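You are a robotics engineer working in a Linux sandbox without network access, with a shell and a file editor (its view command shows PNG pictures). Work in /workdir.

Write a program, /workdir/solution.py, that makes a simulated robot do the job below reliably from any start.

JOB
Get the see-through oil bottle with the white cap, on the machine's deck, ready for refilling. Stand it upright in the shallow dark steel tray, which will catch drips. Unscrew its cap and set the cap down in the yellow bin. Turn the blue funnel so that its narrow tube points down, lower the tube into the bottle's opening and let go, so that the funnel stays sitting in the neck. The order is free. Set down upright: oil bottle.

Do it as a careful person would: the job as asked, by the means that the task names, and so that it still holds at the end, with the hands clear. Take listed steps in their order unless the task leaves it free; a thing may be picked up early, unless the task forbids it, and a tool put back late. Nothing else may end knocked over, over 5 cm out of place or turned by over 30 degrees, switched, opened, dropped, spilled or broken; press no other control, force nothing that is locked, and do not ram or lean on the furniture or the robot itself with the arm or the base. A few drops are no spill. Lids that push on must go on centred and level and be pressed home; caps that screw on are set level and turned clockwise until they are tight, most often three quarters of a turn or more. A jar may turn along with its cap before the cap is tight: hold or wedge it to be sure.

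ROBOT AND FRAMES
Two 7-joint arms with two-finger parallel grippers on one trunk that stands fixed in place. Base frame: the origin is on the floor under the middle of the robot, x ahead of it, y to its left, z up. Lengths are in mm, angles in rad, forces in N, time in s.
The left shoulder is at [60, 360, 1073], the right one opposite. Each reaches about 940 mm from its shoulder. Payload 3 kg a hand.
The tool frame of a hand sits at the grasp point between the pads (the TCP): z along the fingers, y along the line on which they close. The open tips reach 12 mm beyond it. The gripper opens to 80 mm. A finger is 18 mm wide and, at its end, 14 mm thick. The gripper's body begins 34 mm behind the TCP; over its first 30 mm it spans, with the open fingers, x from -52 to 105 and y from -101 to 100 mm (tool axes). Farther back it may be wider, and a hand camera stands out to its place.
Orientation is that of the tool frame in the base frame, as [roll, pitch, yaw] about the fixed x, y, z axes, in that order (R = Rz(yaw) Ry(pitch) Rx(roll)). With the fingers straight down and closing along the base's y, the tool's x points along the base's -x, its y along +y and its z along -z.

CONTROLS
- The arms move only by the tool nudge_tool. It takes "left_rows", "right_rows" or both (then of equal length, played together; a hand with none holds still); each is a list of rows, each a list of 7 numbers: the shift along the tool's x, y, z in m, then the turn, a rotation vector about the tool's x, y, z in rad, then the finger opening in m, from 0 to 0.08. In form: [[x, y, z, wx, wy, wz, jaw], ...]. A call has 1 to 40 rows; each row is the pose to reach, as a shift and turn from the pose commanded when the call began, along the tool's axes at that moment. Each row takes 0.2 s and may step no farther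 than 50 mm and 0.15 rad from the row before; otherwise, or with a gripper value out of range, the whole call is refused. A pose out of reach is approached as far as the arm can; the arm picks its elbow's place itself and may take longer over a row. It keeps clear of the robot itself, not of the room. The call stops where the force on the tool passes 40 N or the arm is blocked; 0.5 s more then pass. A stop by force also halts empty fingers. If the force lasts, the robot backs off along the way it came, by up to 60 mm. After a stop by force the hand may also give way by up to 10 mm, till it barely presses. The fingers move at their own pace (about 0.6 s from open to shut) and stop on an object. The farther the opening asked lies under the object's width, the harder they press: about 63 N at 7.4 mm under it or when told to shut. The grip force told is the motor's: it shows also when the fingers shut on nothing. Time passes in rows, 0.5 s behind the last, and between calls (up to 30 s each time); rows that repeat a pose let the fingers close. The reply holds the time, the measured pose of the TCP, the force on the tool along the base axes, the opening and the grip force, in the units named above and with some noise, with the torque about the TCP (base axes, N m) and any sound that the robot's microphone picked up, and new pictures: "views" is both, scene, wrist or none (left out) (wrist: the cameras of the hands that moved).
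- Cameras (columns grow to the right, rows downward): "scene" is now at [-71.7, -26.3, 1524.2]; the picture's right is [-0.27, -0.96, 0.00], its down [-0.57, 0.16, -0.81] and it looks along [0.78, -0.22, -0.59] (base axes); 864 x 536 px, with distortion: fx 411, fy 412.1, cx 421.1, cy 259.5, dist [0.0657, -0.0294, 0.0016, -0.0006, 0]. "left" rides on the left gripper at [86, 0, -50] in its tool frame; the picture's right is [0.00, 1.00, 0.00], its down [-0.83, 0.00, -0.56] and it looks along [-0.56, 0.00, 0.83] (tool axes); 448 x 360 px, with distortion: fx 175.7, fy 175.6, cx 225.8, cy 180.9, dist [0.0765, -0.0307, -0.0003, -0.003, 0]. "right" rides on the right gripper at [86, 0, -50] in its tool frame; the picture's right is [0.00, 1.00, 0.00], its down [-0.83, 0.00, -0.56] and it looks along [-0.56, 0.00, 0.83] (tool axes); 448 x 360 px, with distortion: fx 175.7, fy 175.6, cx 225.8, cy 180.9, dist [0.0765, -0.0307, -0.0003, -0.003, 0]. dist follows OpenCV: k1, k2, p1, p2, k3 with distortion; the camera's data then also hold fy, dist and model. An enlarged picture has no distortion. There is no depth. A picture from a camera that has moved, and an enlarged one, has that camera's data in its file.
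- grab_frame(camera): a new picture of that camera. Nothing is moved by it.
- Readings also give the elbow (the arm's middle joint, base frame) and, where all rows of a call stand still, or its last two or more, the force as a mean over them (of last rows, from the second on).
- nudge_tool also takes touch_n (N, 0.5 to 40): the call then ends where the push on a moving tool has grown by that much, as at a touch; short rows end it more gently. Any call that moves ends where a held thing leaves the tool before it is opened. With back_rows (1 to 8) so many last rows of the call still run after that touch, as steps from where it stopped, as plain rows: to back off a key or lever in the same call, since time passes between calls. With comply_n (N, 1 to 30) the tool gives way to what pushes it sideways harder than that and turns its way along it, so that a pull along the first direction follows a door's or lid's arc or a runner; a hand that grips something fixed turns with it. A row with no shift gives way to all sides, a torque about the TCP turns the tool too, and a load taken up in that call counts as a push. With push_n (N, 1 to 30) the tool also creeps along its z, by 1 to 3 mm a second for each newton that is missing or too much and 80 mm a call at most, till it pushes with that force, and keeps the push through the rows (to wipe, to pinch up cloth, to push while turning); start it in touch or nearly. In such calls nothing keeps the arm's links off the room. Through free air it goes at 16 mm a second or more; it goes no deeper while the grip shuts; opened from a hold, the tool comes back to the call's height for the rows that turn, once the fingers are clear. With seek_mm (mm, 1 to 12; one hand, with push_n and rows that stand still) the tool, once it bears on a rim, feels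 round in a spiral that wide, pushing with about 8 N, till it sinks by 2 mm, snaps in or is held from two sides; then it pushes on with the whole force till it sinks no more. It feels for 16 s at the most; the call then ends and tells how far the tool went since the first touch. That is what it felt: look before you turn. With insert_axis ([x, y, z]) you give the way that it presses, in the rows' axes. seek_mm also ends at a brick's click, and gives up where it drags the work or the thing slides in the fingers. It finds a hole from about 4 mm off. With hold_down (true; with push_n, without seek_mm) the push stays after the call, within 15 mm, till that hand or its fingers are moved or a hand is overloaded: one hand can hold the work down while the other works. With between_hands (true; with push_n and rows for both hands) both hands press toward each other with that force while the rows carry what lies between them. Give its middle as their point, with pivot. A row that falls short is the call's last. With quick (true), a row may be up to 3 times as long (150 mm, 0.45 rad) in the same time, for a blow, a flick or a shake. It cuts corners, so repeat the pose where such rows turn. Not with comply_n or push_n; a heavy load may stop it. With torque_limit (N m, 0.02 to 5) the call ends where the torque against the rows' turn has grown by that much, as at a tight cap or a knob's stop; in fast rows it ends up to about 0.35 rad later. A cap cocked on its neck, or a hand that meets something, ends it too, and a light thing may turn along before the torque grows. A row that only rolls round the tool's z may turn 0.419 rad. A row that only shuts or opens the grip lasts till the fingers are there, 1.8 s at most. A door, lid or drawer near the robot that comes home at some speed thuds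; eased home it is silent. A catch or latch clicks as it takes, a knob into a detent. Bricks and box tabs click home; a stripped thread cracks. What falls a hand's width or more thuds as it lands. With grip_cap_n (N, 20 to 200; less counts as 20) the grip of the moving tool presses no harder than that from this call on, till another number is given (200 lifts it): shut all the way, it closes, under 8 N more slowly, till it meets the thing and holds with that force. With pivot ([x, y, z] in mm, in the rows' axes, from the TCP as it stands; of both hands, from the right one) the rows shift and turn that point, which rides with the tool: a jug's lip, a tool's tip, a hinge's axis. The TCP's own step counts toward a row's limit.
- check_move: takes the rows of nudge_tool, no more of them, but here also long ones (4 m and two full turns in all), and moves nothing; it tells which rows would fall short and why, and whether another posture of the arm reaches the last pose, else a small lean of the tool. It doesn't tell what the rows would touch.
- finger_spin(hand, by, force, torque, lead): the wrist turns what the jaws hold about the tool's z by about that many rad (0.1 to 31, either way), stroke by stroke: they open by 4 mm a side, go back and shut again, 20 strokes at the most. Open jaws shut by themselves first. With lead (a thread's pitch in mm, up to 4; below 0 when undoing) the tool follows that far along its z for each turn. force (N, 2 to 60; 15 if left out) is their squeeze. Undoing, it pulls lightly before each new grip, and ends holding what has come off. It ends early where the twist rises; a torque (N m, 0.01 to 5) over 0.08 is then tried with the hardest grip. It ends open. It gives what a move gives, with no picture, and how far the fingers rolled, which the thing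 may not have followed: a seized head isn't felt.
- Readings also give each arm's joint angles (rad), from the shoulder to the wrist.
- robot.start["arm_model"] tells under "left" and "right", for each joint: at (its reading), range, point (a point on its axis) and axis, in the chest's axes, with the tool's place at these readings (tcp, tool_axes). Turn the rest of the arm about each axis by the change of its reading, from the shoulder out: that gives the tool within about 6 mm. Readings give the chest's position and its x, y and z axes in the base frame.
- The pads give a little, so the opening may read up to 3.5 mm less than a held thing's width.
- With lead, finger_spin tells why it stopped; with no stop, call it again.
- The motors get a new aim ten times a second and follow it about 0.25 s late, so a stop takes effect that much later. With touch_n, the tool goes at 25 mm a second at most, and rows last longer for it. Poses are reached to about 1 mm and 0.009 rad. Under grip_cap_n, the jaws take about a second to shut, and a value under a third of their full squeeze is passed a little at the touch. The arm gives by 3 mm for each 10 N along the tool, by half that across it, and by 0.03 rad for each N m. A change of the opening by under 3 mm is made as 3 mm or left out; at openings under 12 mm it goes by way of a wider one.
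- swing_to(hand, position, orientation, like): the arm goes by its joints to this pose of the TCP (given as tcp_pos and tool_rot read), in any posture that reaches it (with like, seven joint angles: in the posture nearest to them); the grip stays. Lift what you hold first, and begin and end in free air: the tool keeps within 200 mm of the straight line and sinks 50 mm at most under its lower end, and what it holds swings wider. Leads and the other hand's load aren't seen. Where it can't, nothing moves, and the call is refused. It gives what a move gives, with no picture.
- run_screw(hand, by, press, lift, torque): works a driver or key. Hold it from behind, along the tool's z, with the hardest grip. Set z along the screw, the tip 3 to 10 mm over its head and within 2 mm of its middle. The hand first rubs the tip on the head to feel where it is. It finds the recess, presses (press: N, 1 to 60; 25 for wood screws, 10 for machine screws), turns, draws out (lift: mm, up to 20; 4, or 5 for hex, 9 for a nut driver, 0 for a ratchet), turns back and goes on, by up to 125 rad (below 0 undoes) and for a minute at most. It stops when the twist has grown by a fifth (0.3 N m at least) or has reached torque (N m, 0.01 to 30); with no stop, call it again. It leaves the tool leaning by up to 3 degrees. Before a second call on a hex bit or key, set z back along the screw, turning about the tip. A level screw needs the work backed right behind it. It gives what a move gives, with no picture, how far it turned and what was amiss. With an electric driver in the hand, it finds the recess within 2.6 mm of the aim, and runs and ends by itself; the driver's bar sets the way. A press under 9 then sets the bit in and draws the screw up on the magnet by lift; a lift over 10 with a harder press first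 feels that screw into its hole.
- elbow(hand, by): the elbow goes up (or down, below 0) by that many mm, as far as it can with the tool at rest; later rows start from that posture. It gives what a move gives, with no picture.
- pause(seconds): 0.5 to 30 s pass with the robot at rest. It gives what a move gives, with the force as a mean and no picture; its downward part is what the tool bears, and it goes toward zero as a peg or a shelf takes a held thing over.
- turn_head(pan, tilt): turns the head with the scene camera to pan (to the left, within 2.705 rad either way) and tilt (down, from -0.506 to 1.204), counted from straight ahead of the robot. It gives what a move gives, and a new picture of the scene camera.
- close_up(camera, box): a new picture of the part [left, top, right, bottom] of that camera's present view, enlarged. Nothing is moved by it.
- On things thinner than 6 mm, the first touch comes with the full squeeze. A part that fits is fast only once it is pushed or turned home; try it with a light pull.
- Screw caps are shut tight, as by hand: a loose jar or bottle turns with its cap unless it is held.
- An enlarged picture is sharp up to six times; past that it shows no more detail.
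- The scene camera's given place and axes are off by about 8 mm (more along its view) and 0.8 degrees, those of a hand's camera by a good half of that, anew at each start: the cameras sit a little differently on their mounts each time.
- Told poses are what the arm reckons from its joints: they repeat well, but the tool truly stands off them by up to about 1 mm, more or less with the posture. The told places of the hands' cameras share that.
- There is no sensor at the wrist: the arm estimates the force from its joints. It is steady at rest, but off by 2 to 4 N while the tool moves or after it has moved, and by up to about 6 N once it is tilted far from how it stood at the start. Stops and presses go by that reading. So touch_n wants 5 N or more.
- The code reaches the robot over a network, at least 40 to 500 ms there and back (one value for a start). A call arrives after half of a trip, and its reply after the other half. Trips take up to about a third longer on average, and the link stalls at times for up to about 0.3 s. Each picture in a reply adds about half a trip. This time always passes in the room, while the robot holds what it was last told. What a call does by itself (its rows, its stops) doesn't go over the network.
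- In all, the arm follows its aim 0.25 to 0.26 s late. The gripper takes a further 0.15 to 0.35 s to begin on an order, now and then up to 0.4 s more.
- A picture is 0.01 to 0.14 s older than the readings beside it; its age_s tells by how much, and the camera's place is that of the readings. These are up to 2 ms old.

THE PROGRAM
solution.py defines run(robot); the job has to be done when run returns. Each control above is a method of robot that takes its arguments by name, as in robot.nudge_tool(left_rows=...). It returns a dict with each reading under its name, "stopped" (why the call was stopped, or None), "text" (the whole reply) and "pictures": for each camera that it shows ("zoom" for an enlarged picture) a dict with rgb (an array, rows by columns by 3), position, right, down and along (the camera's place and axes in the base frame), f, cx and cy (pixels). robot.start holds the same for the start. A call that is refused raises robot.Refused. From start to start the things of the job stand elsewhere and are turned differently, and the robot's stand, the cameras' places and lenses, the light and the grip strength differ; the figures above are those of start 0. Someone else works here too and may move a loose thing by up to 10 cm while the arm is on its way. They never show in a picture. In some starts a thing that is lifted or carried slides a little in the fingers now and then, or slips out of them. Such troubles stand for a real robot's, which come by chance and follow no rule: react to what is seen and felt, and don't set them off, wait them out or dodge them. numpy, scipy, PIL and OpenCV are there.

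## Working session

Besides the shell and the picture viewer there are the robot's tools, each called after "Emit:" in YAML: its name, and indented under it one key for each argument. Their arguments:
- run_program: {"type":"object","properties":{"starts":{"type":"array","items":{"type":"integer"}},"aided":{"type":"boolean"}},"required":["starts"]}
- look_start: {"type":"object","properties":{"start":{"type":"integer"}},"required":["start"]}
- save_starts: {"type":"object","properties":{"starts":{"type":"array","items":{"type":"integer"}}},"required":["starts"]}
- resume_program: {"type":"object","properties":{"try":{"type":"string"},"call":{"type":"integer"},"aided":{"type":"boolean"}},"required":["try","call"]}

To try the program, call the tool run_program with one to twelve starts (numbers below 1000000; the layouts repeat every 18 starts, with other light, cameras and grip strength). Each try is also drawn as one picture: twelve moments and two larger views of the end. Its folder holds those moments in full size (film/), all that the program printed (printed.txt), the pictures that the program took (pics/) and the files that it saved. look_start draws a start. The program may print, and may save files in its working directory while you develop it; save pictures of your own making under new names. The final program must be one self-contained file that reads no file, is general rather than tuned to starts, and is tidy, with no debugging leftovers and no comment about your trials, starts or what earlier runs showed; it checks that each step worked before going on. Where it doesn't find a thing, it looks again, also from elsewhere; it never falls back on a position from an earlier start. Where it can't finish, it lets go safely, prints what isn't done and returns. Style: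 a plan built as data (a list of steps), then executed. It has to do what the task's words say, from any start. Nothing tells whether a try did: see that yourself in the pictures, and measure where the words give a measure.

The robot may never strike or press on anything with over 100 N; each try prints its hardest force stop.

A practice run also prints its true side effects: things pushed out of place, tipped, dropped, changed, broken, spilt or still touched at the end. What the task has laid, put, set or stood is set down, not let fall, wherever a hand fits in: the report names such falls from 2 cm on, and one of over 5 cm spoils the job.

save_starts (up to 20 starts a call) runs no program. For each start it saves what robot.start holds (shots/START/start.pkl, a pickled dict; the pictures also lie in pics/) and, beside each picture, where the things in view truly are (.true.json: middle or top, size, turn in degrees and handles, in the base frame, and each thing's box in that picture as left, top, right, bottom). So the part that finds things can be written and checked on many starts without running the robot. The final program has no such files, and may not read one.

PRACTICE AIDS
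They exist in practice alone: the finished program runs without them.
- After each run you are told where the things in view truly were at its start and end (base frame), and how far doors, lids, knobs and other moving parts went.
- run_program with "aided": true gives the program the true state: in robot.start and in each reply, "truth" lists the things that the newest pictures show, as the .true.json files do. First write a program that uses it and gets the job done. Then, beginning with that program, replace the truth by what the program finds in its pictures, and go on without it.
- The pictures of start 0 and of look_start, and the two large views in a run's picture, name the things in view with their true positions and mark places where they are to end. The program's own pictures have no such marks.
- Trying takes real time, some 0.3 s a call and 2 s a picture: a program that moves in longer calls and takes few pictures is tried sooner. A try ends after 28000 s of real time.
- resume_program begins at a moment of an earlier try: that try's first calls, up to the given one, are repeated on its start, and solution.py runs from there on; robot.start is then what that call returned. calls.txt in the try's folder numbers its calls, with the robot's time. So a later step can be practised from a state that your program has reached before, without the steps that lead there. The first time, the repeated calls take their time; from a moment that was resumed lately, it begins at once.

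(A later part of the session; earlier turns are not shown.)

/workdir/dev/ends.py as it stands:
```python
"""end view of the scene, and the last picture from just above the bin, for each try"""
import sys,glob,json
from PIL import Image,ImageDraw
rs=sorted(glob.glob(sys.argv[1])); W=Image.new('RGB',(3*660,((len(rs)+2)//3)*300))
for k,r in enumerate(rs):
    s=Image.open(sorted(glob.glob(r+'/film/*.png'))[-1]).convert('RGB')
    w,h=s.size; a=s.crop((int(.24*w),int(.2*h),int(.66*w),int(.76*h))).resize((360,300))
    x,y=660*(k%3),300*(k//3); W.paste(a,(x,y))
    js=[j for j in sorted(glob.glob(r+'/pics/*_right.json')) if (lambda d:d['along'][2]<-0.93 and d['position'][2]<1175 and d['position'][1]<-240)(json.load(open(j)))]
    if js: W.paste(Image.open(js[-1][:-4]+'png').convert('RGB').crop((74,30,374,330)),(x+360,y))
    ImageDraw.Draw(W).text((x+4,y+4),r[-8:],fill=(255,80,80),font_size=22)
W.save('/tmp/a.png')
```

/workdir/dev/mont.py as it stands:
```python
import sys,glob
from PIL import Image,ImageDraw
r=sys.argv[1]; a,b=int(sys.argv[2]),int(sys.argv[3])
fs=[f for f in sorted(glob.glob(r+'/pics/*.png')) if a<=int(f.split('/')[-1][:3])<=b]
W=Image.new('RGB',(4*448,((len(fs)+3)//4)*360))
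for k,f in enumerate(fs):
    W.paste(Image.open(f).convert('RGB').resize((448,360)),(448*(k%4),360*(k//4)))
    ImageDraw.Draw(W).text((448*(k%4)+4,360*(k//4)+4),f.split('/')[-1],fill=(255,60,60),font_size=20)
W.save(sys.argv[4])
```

View /tmp/a.png

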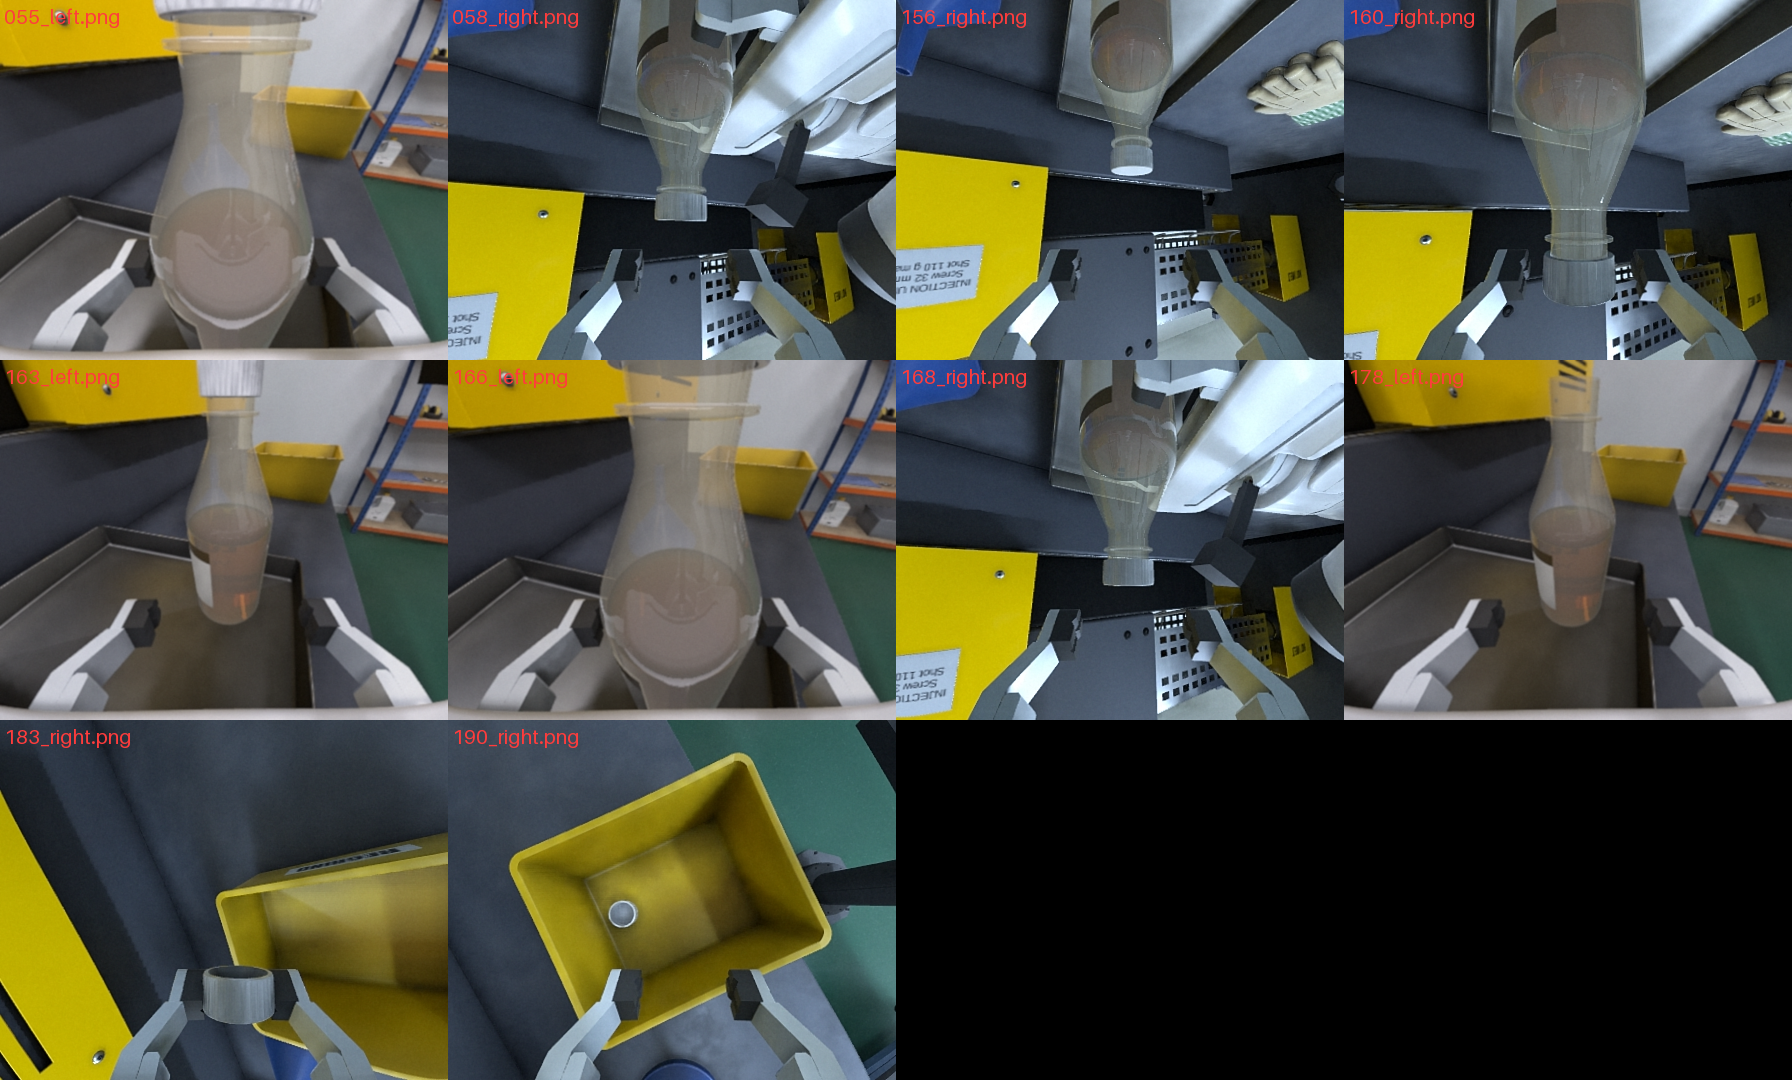

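View /tmp/b.png

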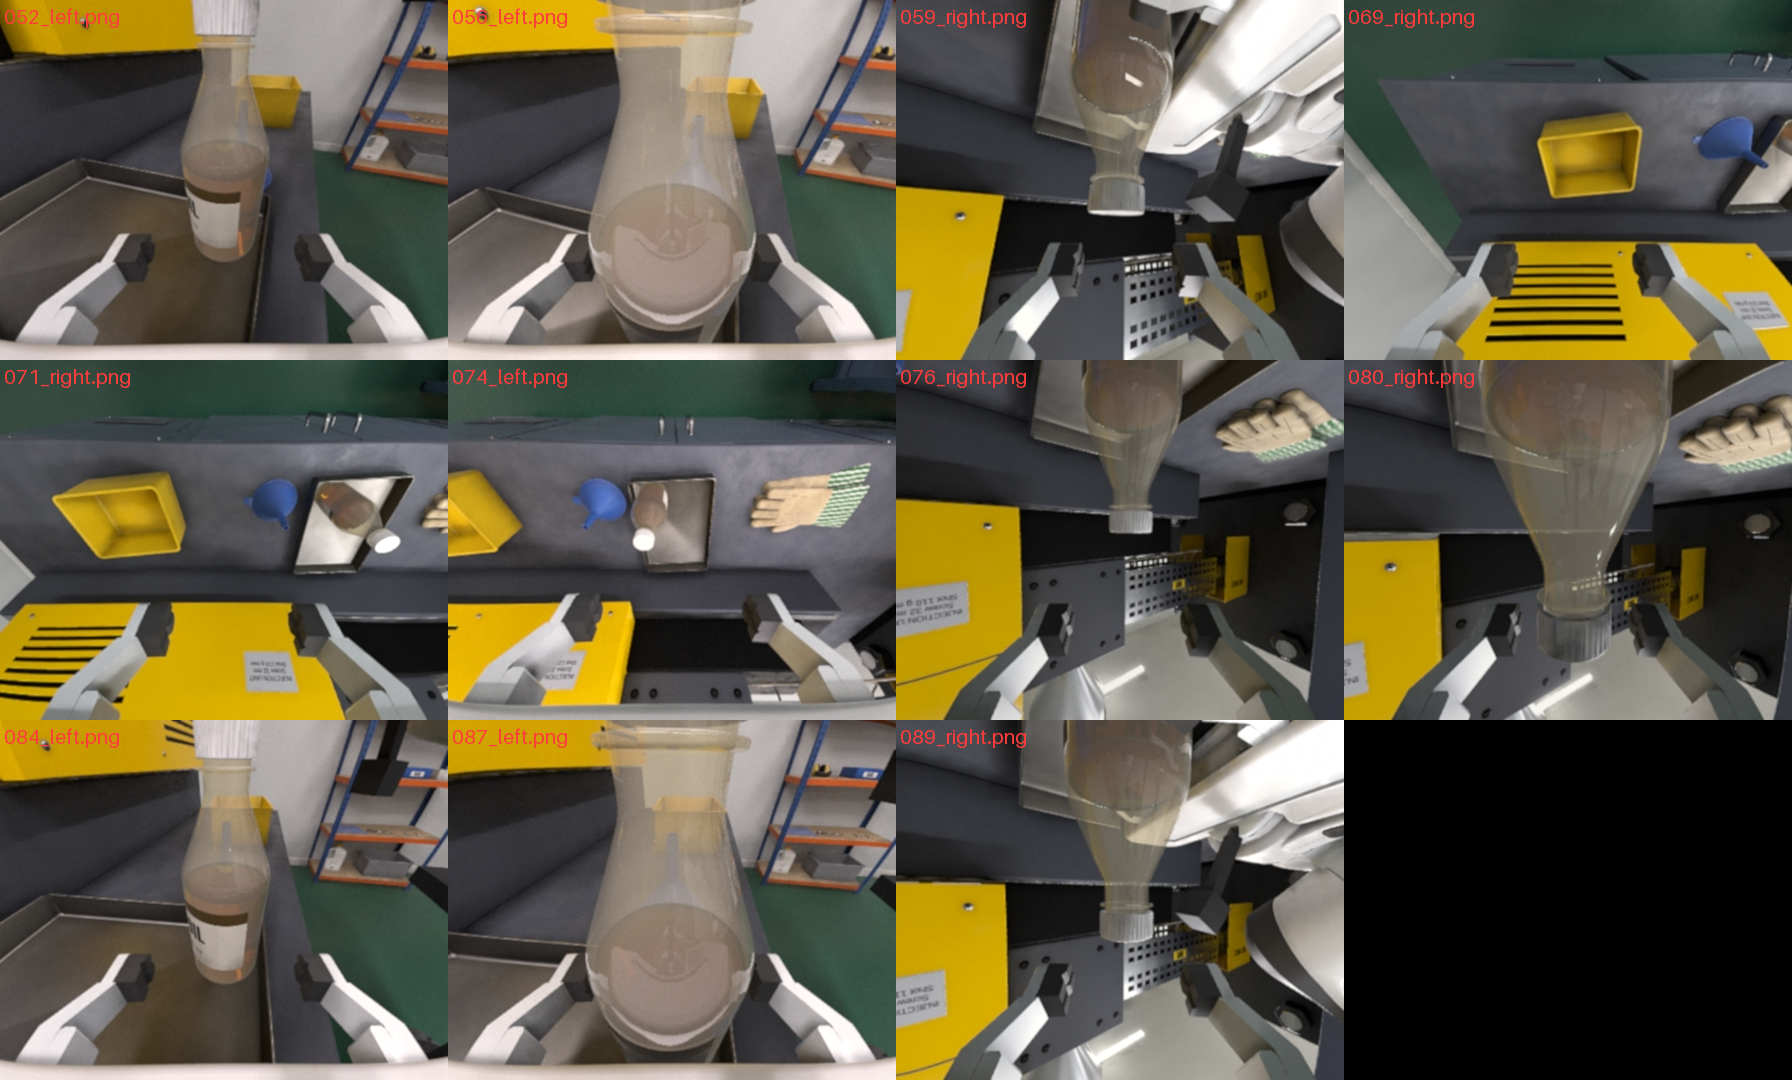

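View /tmp/c.png

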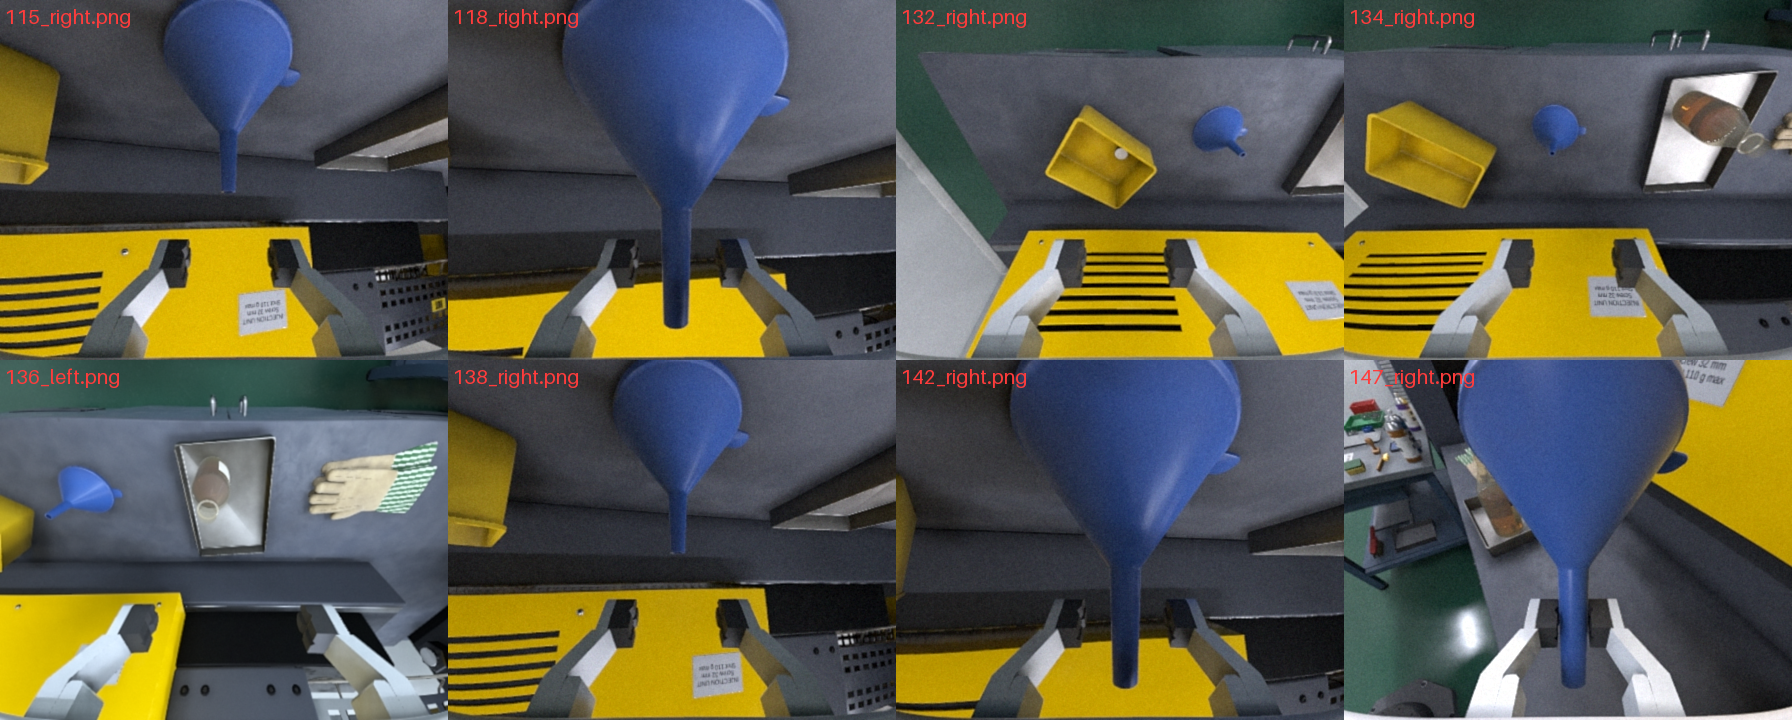

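Emit:
run_program:
  starts: [524,525,526,527,528,529,530,531,532,533,534,535]
  aided: false

```text
start 524: the program ran to its end; ended at 316 s after 134 calls; force stops 0; side effects: none; picture: runs/057_start524/film.png
truly, at the start (base frame, mm): lube oil bottle middle [939.0, -290.0, 959.0], turned -178.0 degrees; purge tray middle [822.0, 140.0, 880.0], turned 83.0 degrees; yellow regrind bin middle [835.0, -487.0, 910.0], turned -174.0 degrees; funnel middle [762.0, -88.0, 922.0], turned -30.0 degrees; oil bottle top [939.0, -290.0, 864.0], turned -178.0 degrees
truly, at the end (base frame, mm): lube oil bottle middle [750.0, 109.0, 963.0], turned -145.0 degrees; purge tray middle [822.0, 140.0, 880.0], turned 83.0 degrees; yellow regrind bin middle [835.0, -487.0, 910.0], turned -174.0 degrees; funnel middle [753.0, 118.0, 1070.0], turned 77.0 degrees; oil bottle top [750.0, 109.0, 868.0], turned -145.0 degrees
truly, parts that move: injection unit slides from 0 (shut) to 240 (open) mm: 0 at the start, 0 to 0 on the way, 0 at the end
Done.

start 525: the program ran to its end; ended at 317 s after 134 calls; force stops 0; side effects: none; picture: runs/057_start525/film.png
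truly, at the start (base frame, mm): lube oil bottle middle [889.0, -321.0, 959.0], turned -75.0 degrees; purge tray middle [838.0, 87.0, 880.0], turned -85.0 degrees; yellow regrind bin middle [727.0, -504.0, 910.0], turned -37.0 degrees; funnel middle [760.0, -120.0, 922.0], turned -90.0 degrees; oil bottle top [889.0, -321.0, 864.0], turned -75.0 degrees; lube oil bottle cap middle [889.0, -321.0, 1053.0], turned -75.0 degrees
truly, at the end (base frame, mm): lube oil bottle middle [793.0, 48.0, 963.0], turned -48.0 degrees; purge tray middle [838.0, 87.0, 880.0], turned -85.0 degrees; yellow regrind bin middle [727.0, -504.0, 910.0], turned -37.0 degrees; funnel middle [793.0, 58.0, 1070.0], turned 93.0 degrees; oil bottle top [793.0, 48.0, 868.0], turned -48.0 degrees; work gloves middle [768.0, 398.0, 873.0], turned -85.0 degrees
truly, parts that move: injection unit slides from 0 (shut) to 240 (open) mm: 0 at the start, 0 to 0 on the way, 0 at the end
Done.

start 526: the program ran to its end; ended at 324 s after 147 calls; force stops 0; side effects: none; picture: runs/057_start526/film.png
truly, at the start (base frame, mm): lube oil bottle middle [749.0, -203.0, 959.0], turned -124.0 degrees; purge tray middle [792.0, 147.0, 880.0], turned 85.0 degrees; yellow regrind bin middle [878.0, -424.0, 910.0], turned -161.0 degrees; funnel middle [810.0, -70.0, 922.0], turned -90.0 degrees; oil bottle top [749.0, -203.0, 864.0], turned -124.0 degrees; lube oil bottle cap middle [749.0, -203.0, 1053.0], turned -124.0 degrees
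truly, at the end (base frame, mm): lube oil bottle middle [754.0, 105.0, 963.0], turned -106.0 degrees; purge tray middle [792.0, 147.0, 880.0], turned 85.0 degrees; yellow regrind bin middle [878.0, -424.0, 910.0], turned -161.0 degrees; funnel middle [754.0, 115.0, 1070.0], turned 90.0 degrees; oil bottle top [754.0, 105.0, 868.0], turned -106.0 degrees
Done.

start 527: the program ran to its end; ended at 332 s after 139 calls; force stops 0; side effects: none; picture: runs/057_start527/film.png
truly, at the start (base frame, mm): lube oil bottle middle [793.0, -277.0, 959.0], turned -95.0 degrees; purge tray middle [840.0, 150.0, 880.0], turned 0.0 degrees; yellow regrind bin middle [804.0, -458.0, 910.0], turned 115.0 degrees; funnel middle [945.0, -158.0, 922.0], turned -136.0 degrees; oil bottle top [793.0, -277.0, 864.0], turned -95.0 degrees; lube oil bottle cap middle [793.0, -277.0, 1053.0], turned -95.0 degrees
truly, at the end (base frame, mm): lube oil bottle middle [799.0, 55.0, 963.0], turned -65.0 degrees; purge tray middle [840.0, 150.0, 880.0], turned 0.0 degrees; yellow regrind bin middle [804.0, -458.0, 910.0], turned 115.0 degrees; funnel middle [789.0, 56.0, 1070.0], turned 175.0 degrees; oil bottle top [799.0, 55.0, 868.0], turned -65.0 degrees
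truly, parts that move: injection unit slides from 0 (shut) to 240 (open) mm: 0 at the start, 0 to 0 on the way, 0 at the end
Done.

start 528: the program ran to its end; ended at 312 s after 132 calls; force stops 0; side effects: none; picture: runs/057_start528/film.png
truly, at the start (base frame, mm): lube oil bottle middle [767.0, -259.0, 959.0], turned 117.0 degrees; purge tray middle [836.0, 69.0, 880.0], turned -117.0 degrees; yellow regrind bin middle [893.0, -429.0, 910.0], turned -83.0 degrees; funnel middle [933.0, -173.0, 922.0], turned 4.0 degrees; oil bottle top [767.0, -259.0, 864.0], turned 117.0 degrees; lube oil bottle cap middle [767.0, -259.0, 1053.0], turned 117.0 degrees
truly, at the end (base frame, mm): lube oil bottle middle [799.0, 29.0, 963.0], turned 130.0 degrees; purge tray middle [836.0, 69.0, 880.0], turned -117.0 degrees; yellow regrind bin middle [893.0, -429.0, 910.0], turned -83.0 degrees; funnel middle [805.0, 37.0, 1070.0], turned 51.0 degrees; oil bottle top [799.0, 29.0, 868.0], turned 130.0 degrees
truly, parts that move: injection unit slides from 0 (shut) to 240 (open) mm: 0 at the start, 0 to 0 on the way, 0 at the end
Done.

start 529: the program ran to its end; ended at 298 s after 138 calls; force stops 0; side effects: none; picture: runs/057_start529/film.png
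truly, at the start (base frame, mm): lube oil bottle middle [675.0, -261.0, 959.0], turned -45.0 degrees; purge tray middle [772.0, 174.0, 880.0], turned -95.0 degrees; yellow regrind bin middle [832.0, -497.0, 910.0], turned 50.0 degrees; funnel middle [900.0, -158.0, 922.0], turned 94.0 degrees; oil bottle top [675.0, -261.0, 864.0], turned -45.0 degrees; lube oil bottle cap middle [675.0, -261.0, 1053.0], turned -45.0 degrees; work gloves middle [768.0, 448.0, 873.0], turned -85.0 degrees
truly, at the end (base frame, mm): lube oil bottle middle [733.0, 134.0, 963.0], turned -24.0 degrees; purge tray middle [772.0, 174.0, 880.0], turned -95.0 degrees; yellow regrind bin middle [832.0, -497.0, 910.0], turned 50.0 degrees; funnel middle [741.0, 127.0, 1070.0], turned -43.0 degrees; oil bottle top [733.0, 134.0, 868.0], turned -24.0 degrees; work gloves middle [768.0, 448.0, 873.0], turned -85.0 degrees
truly, parts that move: injection unit slides from 0 (shut) to 240 (open) mm: 0 at the start, 0 to 0 on the way, 0 at the end
Done.

start 530: the program ran to its end; ended at 300 s after 140 calls; force stops 0; side effects: none; picture: runs/057_start530/film.png
truly, at the start (base frame, mm): lube oil bottle middle [909.0, -129.0, 959.0], turned -6.0 degrees; purge tray middle [790.0, 150.0, 880.0], turned 0.0 degrees; yellow regrind bin middle [805.0, -499.0, 910.0], turned -74.0 degrees; funnel middle [760.0, -70.0, 922.0], turned -90.0 degrees; oil bottle top [909.0, -129.0, 864.0], turned -6.0 degrees
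truly, at the end (base frame, mm): lube oil bottle middle [742.0, 135.0, 963.0], turned 11.0 degrees; purge tray middle [790.0, 150.0, 880.0], turned 0.0 degrees; yellow regrind bin middle [805.0, -499.0, 910.0], turned -74.0 degrees; funnel middle [732.0, 135.0, 1070.0], turned 179.0 degrees; oil bottle top [742.0, 135.0, 868.0], turned 11.0 degrees; work gloves middle [768.0, 448.0, 873.0], turned -85.0 degrees; lube oil bottle cap middle [802.0, -441.0, 881.0], turned -80.0 degrees
truly, parts that move: injection unit slides from 0 (shut) to 240 (open) mm: 0 at the start, 0 to 0 on the way, 0 at the end
Done.

start 531: the program ran to its end; ended at 276 s after 132 calls; force stops 0; side effects: none; picture: runs/057_start531/film.png
truly, at the start (base frame, mm): lube oil bottle middle [692.0, -79.0, 959.0], turned 68.0 degrees; purge tray middle [851.0, 109.0, 880.0], turned -86.0 degrees; yellow regrind bin middle [744.0, -347.0, 910.0], turned -5.0 degrees; funnel middle [877.0, -119.0, 922.0], turned -29.0 degrees; oil bottle top [692.0, -79.0, 864.0], turned 68.0 degrees; lube oil bottle cap middle [692.0, -79.0, 1053.0], turned 68.0 degrees
truly, at the end (base frame, mm): lube oil bottle middle [774.0, 72.0, 963.0], turned 69.0 degrees; purge tray middle [851.0, 109.0, 880.0], turned -86.0 degrees; yellow regrind bin middle [744.0, -347.0, 910.0], turned -5.0 degrees; funnel middle [777.0, 82.0, 1070.0], turned 74.0 degrees; oil bottle top [774.0, 72.0, 868.0], turned 69.0 degrees; work gloves middle [768.0, 448.0, 873.0], turned -85.0 degrees
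truly, parts that move: injection unit slides from 0 (shut) to 240 (open) mm: 0 at the start, 0 to 0 on the way, 0 at the end
Done.

start 532: the program ran to its end; ended at 279 s after 134 calls; force stops 0; side effects: none; picture: runs/057_start532/film.png
truly, at the start (base frame, mm): lube oil bottle middle [900.0, -132.0, 959.0], turned 120.0 degrees; purge tray middle [760.0, 165.0, 880.0], turned -81.0 degrees; yellow regrind bin middle [742.0, -408.0, 910.0], turned 124.0 degrees; funnel middle [760.0, -70.0, 922.0], turned -90.0 degrees; oil bottle top [900.0, -132.0, 864.0], turned 120.0 degrees
truly, at the end (base frame, mm): lube oil bottle middle [725.0, 143.0, 963.0], turned 141.0 degrees; purge tray middle [760.0, 165.0, 880.0], turned -81.0 degrees; yellow regrind bin middle [742.0, -408.0, 910.0], turned 124.0 degrees; funnel middle [715.0, 144.0, 1070.0], turned 176.0 degrees; oil bottle top [725.0, 143.0, 868.0], turned 141.0 degrees; work gloves middle [768.0, 448.0, 873.0], turned -85.0 degrees; lube oil bottle cap middle [766.0, -487.0, 872.0], turned 138.0 degrees
truly, parts that move: injection unit slides from 0 (shut) to 240 (open) mm: 0 at the start, 0 to 0 on the way, 0 at the end
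Done.

start 533: the program ran to its end; ended at 309 s after 133 calls; force stops 0; side effects: none; picture: runs/057_start533/film.png
truly, at the start (base frame, mm): lube oil bottle middle [743.0, -326.0, 959.0], turned -16.0 degrees; purge tray middle [790.0, 200.0, 880.0], turned 0.0 degrees; yellow regrind bin middle [760.0, -529.0, 910.0], turned 32.0 degrees; funnel middle [766.0, -135.0, 922.0], turned 118.0 degrees; oil bottle top [743.0, -326.0, 864.0], turned -16.0 degrees; lube oil bottle cap middle [743.0, -326.0, 1053.0], turned -16.0 degrees
truly, at the end (base frame, mm): lube oil bottle middle [747.0, 114.0, 963.0], turned 16.0 degrees; purge tray middle [790.0, 200.0, 880.0], turned 0.0 degrees; yellow regrind bin middle [760.0, -529.0, 910.0], turned 32.0 degrees; funnel middle [748.0, 104.0, 1070.0], turned -83.0 degrees; oil bottle top [747.0, 114.0, 868.0], turned 16.0 degrees; lube oil bottle cap middle [700.0, -544.0, 872.0], turned 174.0 degrees; work gloves middle [768.0, 498.0, 873.0], turned -85.0 degrees
truly, parts that move: injection unit slides from 0 (shut) to 240 (open) mm: 0 at the start, 0 to 0 on the way, 0 at the end
Done.

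start 534: the program ran to its end; ended at 299 s after 141 calls; force stops 0; side effects: none; picture: runs/057_start534/film.png
truly, at the start (base frame, mm): lube oil bottle middle [948.0, -171.0, 959.0], turned 87.0 degrees; purge tray middle [891.0, 176.0, 880.0], turned -87.0 degrees; yellow regrind bin middle [828.0, -356.0, 910.0], turned 97.0 degrees; funnel middle [810.0, -20.0, 922.0], turned -90.0 degrees; oil bottle top [948.0, -171.0, 864.0], turned 87.0 degrees
truly, at the end (base frame, mm): lube oil bottle middle [797.0, 121.0, 963.0], turned 108.0 degrees; purge tray middle [891.0, 176.0, 880.0], turned -87.0 degrees; yellow regrind bin middle [828.0, -356.0, 910.0], turned 97.0 degrees; funnel middle [787.0, 121.0, 1070.0], turned -179.0 degrees; oil bottle top [797.0, 121.0, 868.0], turned 108.0 degrees
truly, parts that move: injection unit slides from 0 (shut) to 240 (open) mm: 0 at the start, 0 to 0 on the way, 0 at the end
While trying to set the cap down in the bin: the cap has slipped out of the right hand.
Done.

start 535: the program ran to its end; ended at 285 s after 138 calls; force stops 0; side effects: none; picture: runs/057_start535/film.png
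truly, at the start (base frame, mm): lube oil bottle middle [778.0, -368.0, 959.0], turned -9.0 degrees; purge tray middle [840.0, 150.0, 880.0], turned 0.0 degrees; yellow regrind bin middle [941.0, -451.0, 910.0], turned 79.0 degrees; funnel middle [941.0, -236.0, 922.0], turned 39.0 degrees; oil bottle top [778.0, -368.0, 864.0], turned -9.0 degrees; lube oil bottle cap middle [778.0, -368.0, 1053.0], turned -9.0 degrees
truly, at the end (base frame, mm): lube oil bottle middle [794.0, 50.0, 963.0], turned 21.0 degrees; purge tray middle [840.0, 150.0, 880.0], turned 0.0 degrees; yellow regrind bin middle [941.0, -451.0, 910.0], turned 79.0 degrees; funnel middle [804.0, 49.0, 1070.0], turned -5.0 degrees; oil bottle top [794.0, 50.0, 868.0], turned 21.0 degrees
truly, parts that move: injection unit slides from 0 (shut) to 240 (open) mm: 0 at the start, 0 to 0 on the way, 0 at the end
While trying to seat the funnel in the neck: the funnel is not to be seen.
Done.
```

```bash
cd /workdir && python3 dev/ends.py 'runs/057*' && for s in 534 535; do echo $s; ls runs/057_start$s/pics | grep png | tr '\n' ' '; echo; grep -E "grab_frame|close_up" runs/057_start$s/calls.txt | awk '{printf "%s@%s ",$1,$2}'; echo; done; python3 dev/mont.py runs/057_start534 90 125 /tmp/b.png; python3 dev/mont.py runs/057_start535 125 170 /tmp/c.png
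```

```text
534
000_left.png 000_right.png 000_scene.png 003_right.png 007_zoom.png 014_zoom.png 019_right.png 021_right.png 024_left.png 028_right.png 032_right.png 039_right.png 040_left.png 047_right.png 052_left.png 056_left.png 058_right.png 105_left.png 118_right.png 121_right.png 124_right.png 131_right.png 134_right.png 135_left.png 138_right.png 139_left.png 145_left.png 149_left.png 150_right.png 152_left.png 153_right.png 165_left.png 166_right.png 
3@4.3 6@8.9 11@21.6 15@30.6 17@33.5 19@36.1 22@71.0 25@76.3 30@87.3 31@87.5 37@97.5 40@105.3 43@110.9 45@113.1 84@185.3 95@211.5 97@216.6 100@222.7 106@236.7 108@242.1 109@242.3 112@248.3 113@248.5 118@255.9 122@267.0 123@267.2 125@269.0 126@269.2 136@288.3 137@288.5 
535
000_left.png 000_right.png 000_scene.png 003_right.png 007_zoom.png 014_zoom.png 019_right.png 021_right.png 024_left.png 028_right.png 032_right.png 039_right.png 040_left.png 047_right.png 051_left.png 054_left.png 057_right.png 097_left.png 102_right.png 111_right.png 115_right.png 118_right.png 124_right.png 126_right.png 127_left.png 130_right.png 131_left.png 137_left.png 142_left.png 145_left.png 146_right.png 148_left.png 149_right.png 160_left.png 161_right.png 
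3@4.5 6@8.6 11@20.0 15@29.2 17@31.8 19@34.9 22@70.7 25@75.5 30@84.5 31@84.6 37@93.0 40@100.4 43@104.8 45@106.8 78@163.4 82@175.5 89@194.5 92@201.9 95@206.9 100@217.3 102@221.8 103@221.9 106@226.6 107@226.7 112@233.2 116@243.9 119@253.0 120@253.1 122@255.3 123@255.4 133@273.5 134@273.6 
```

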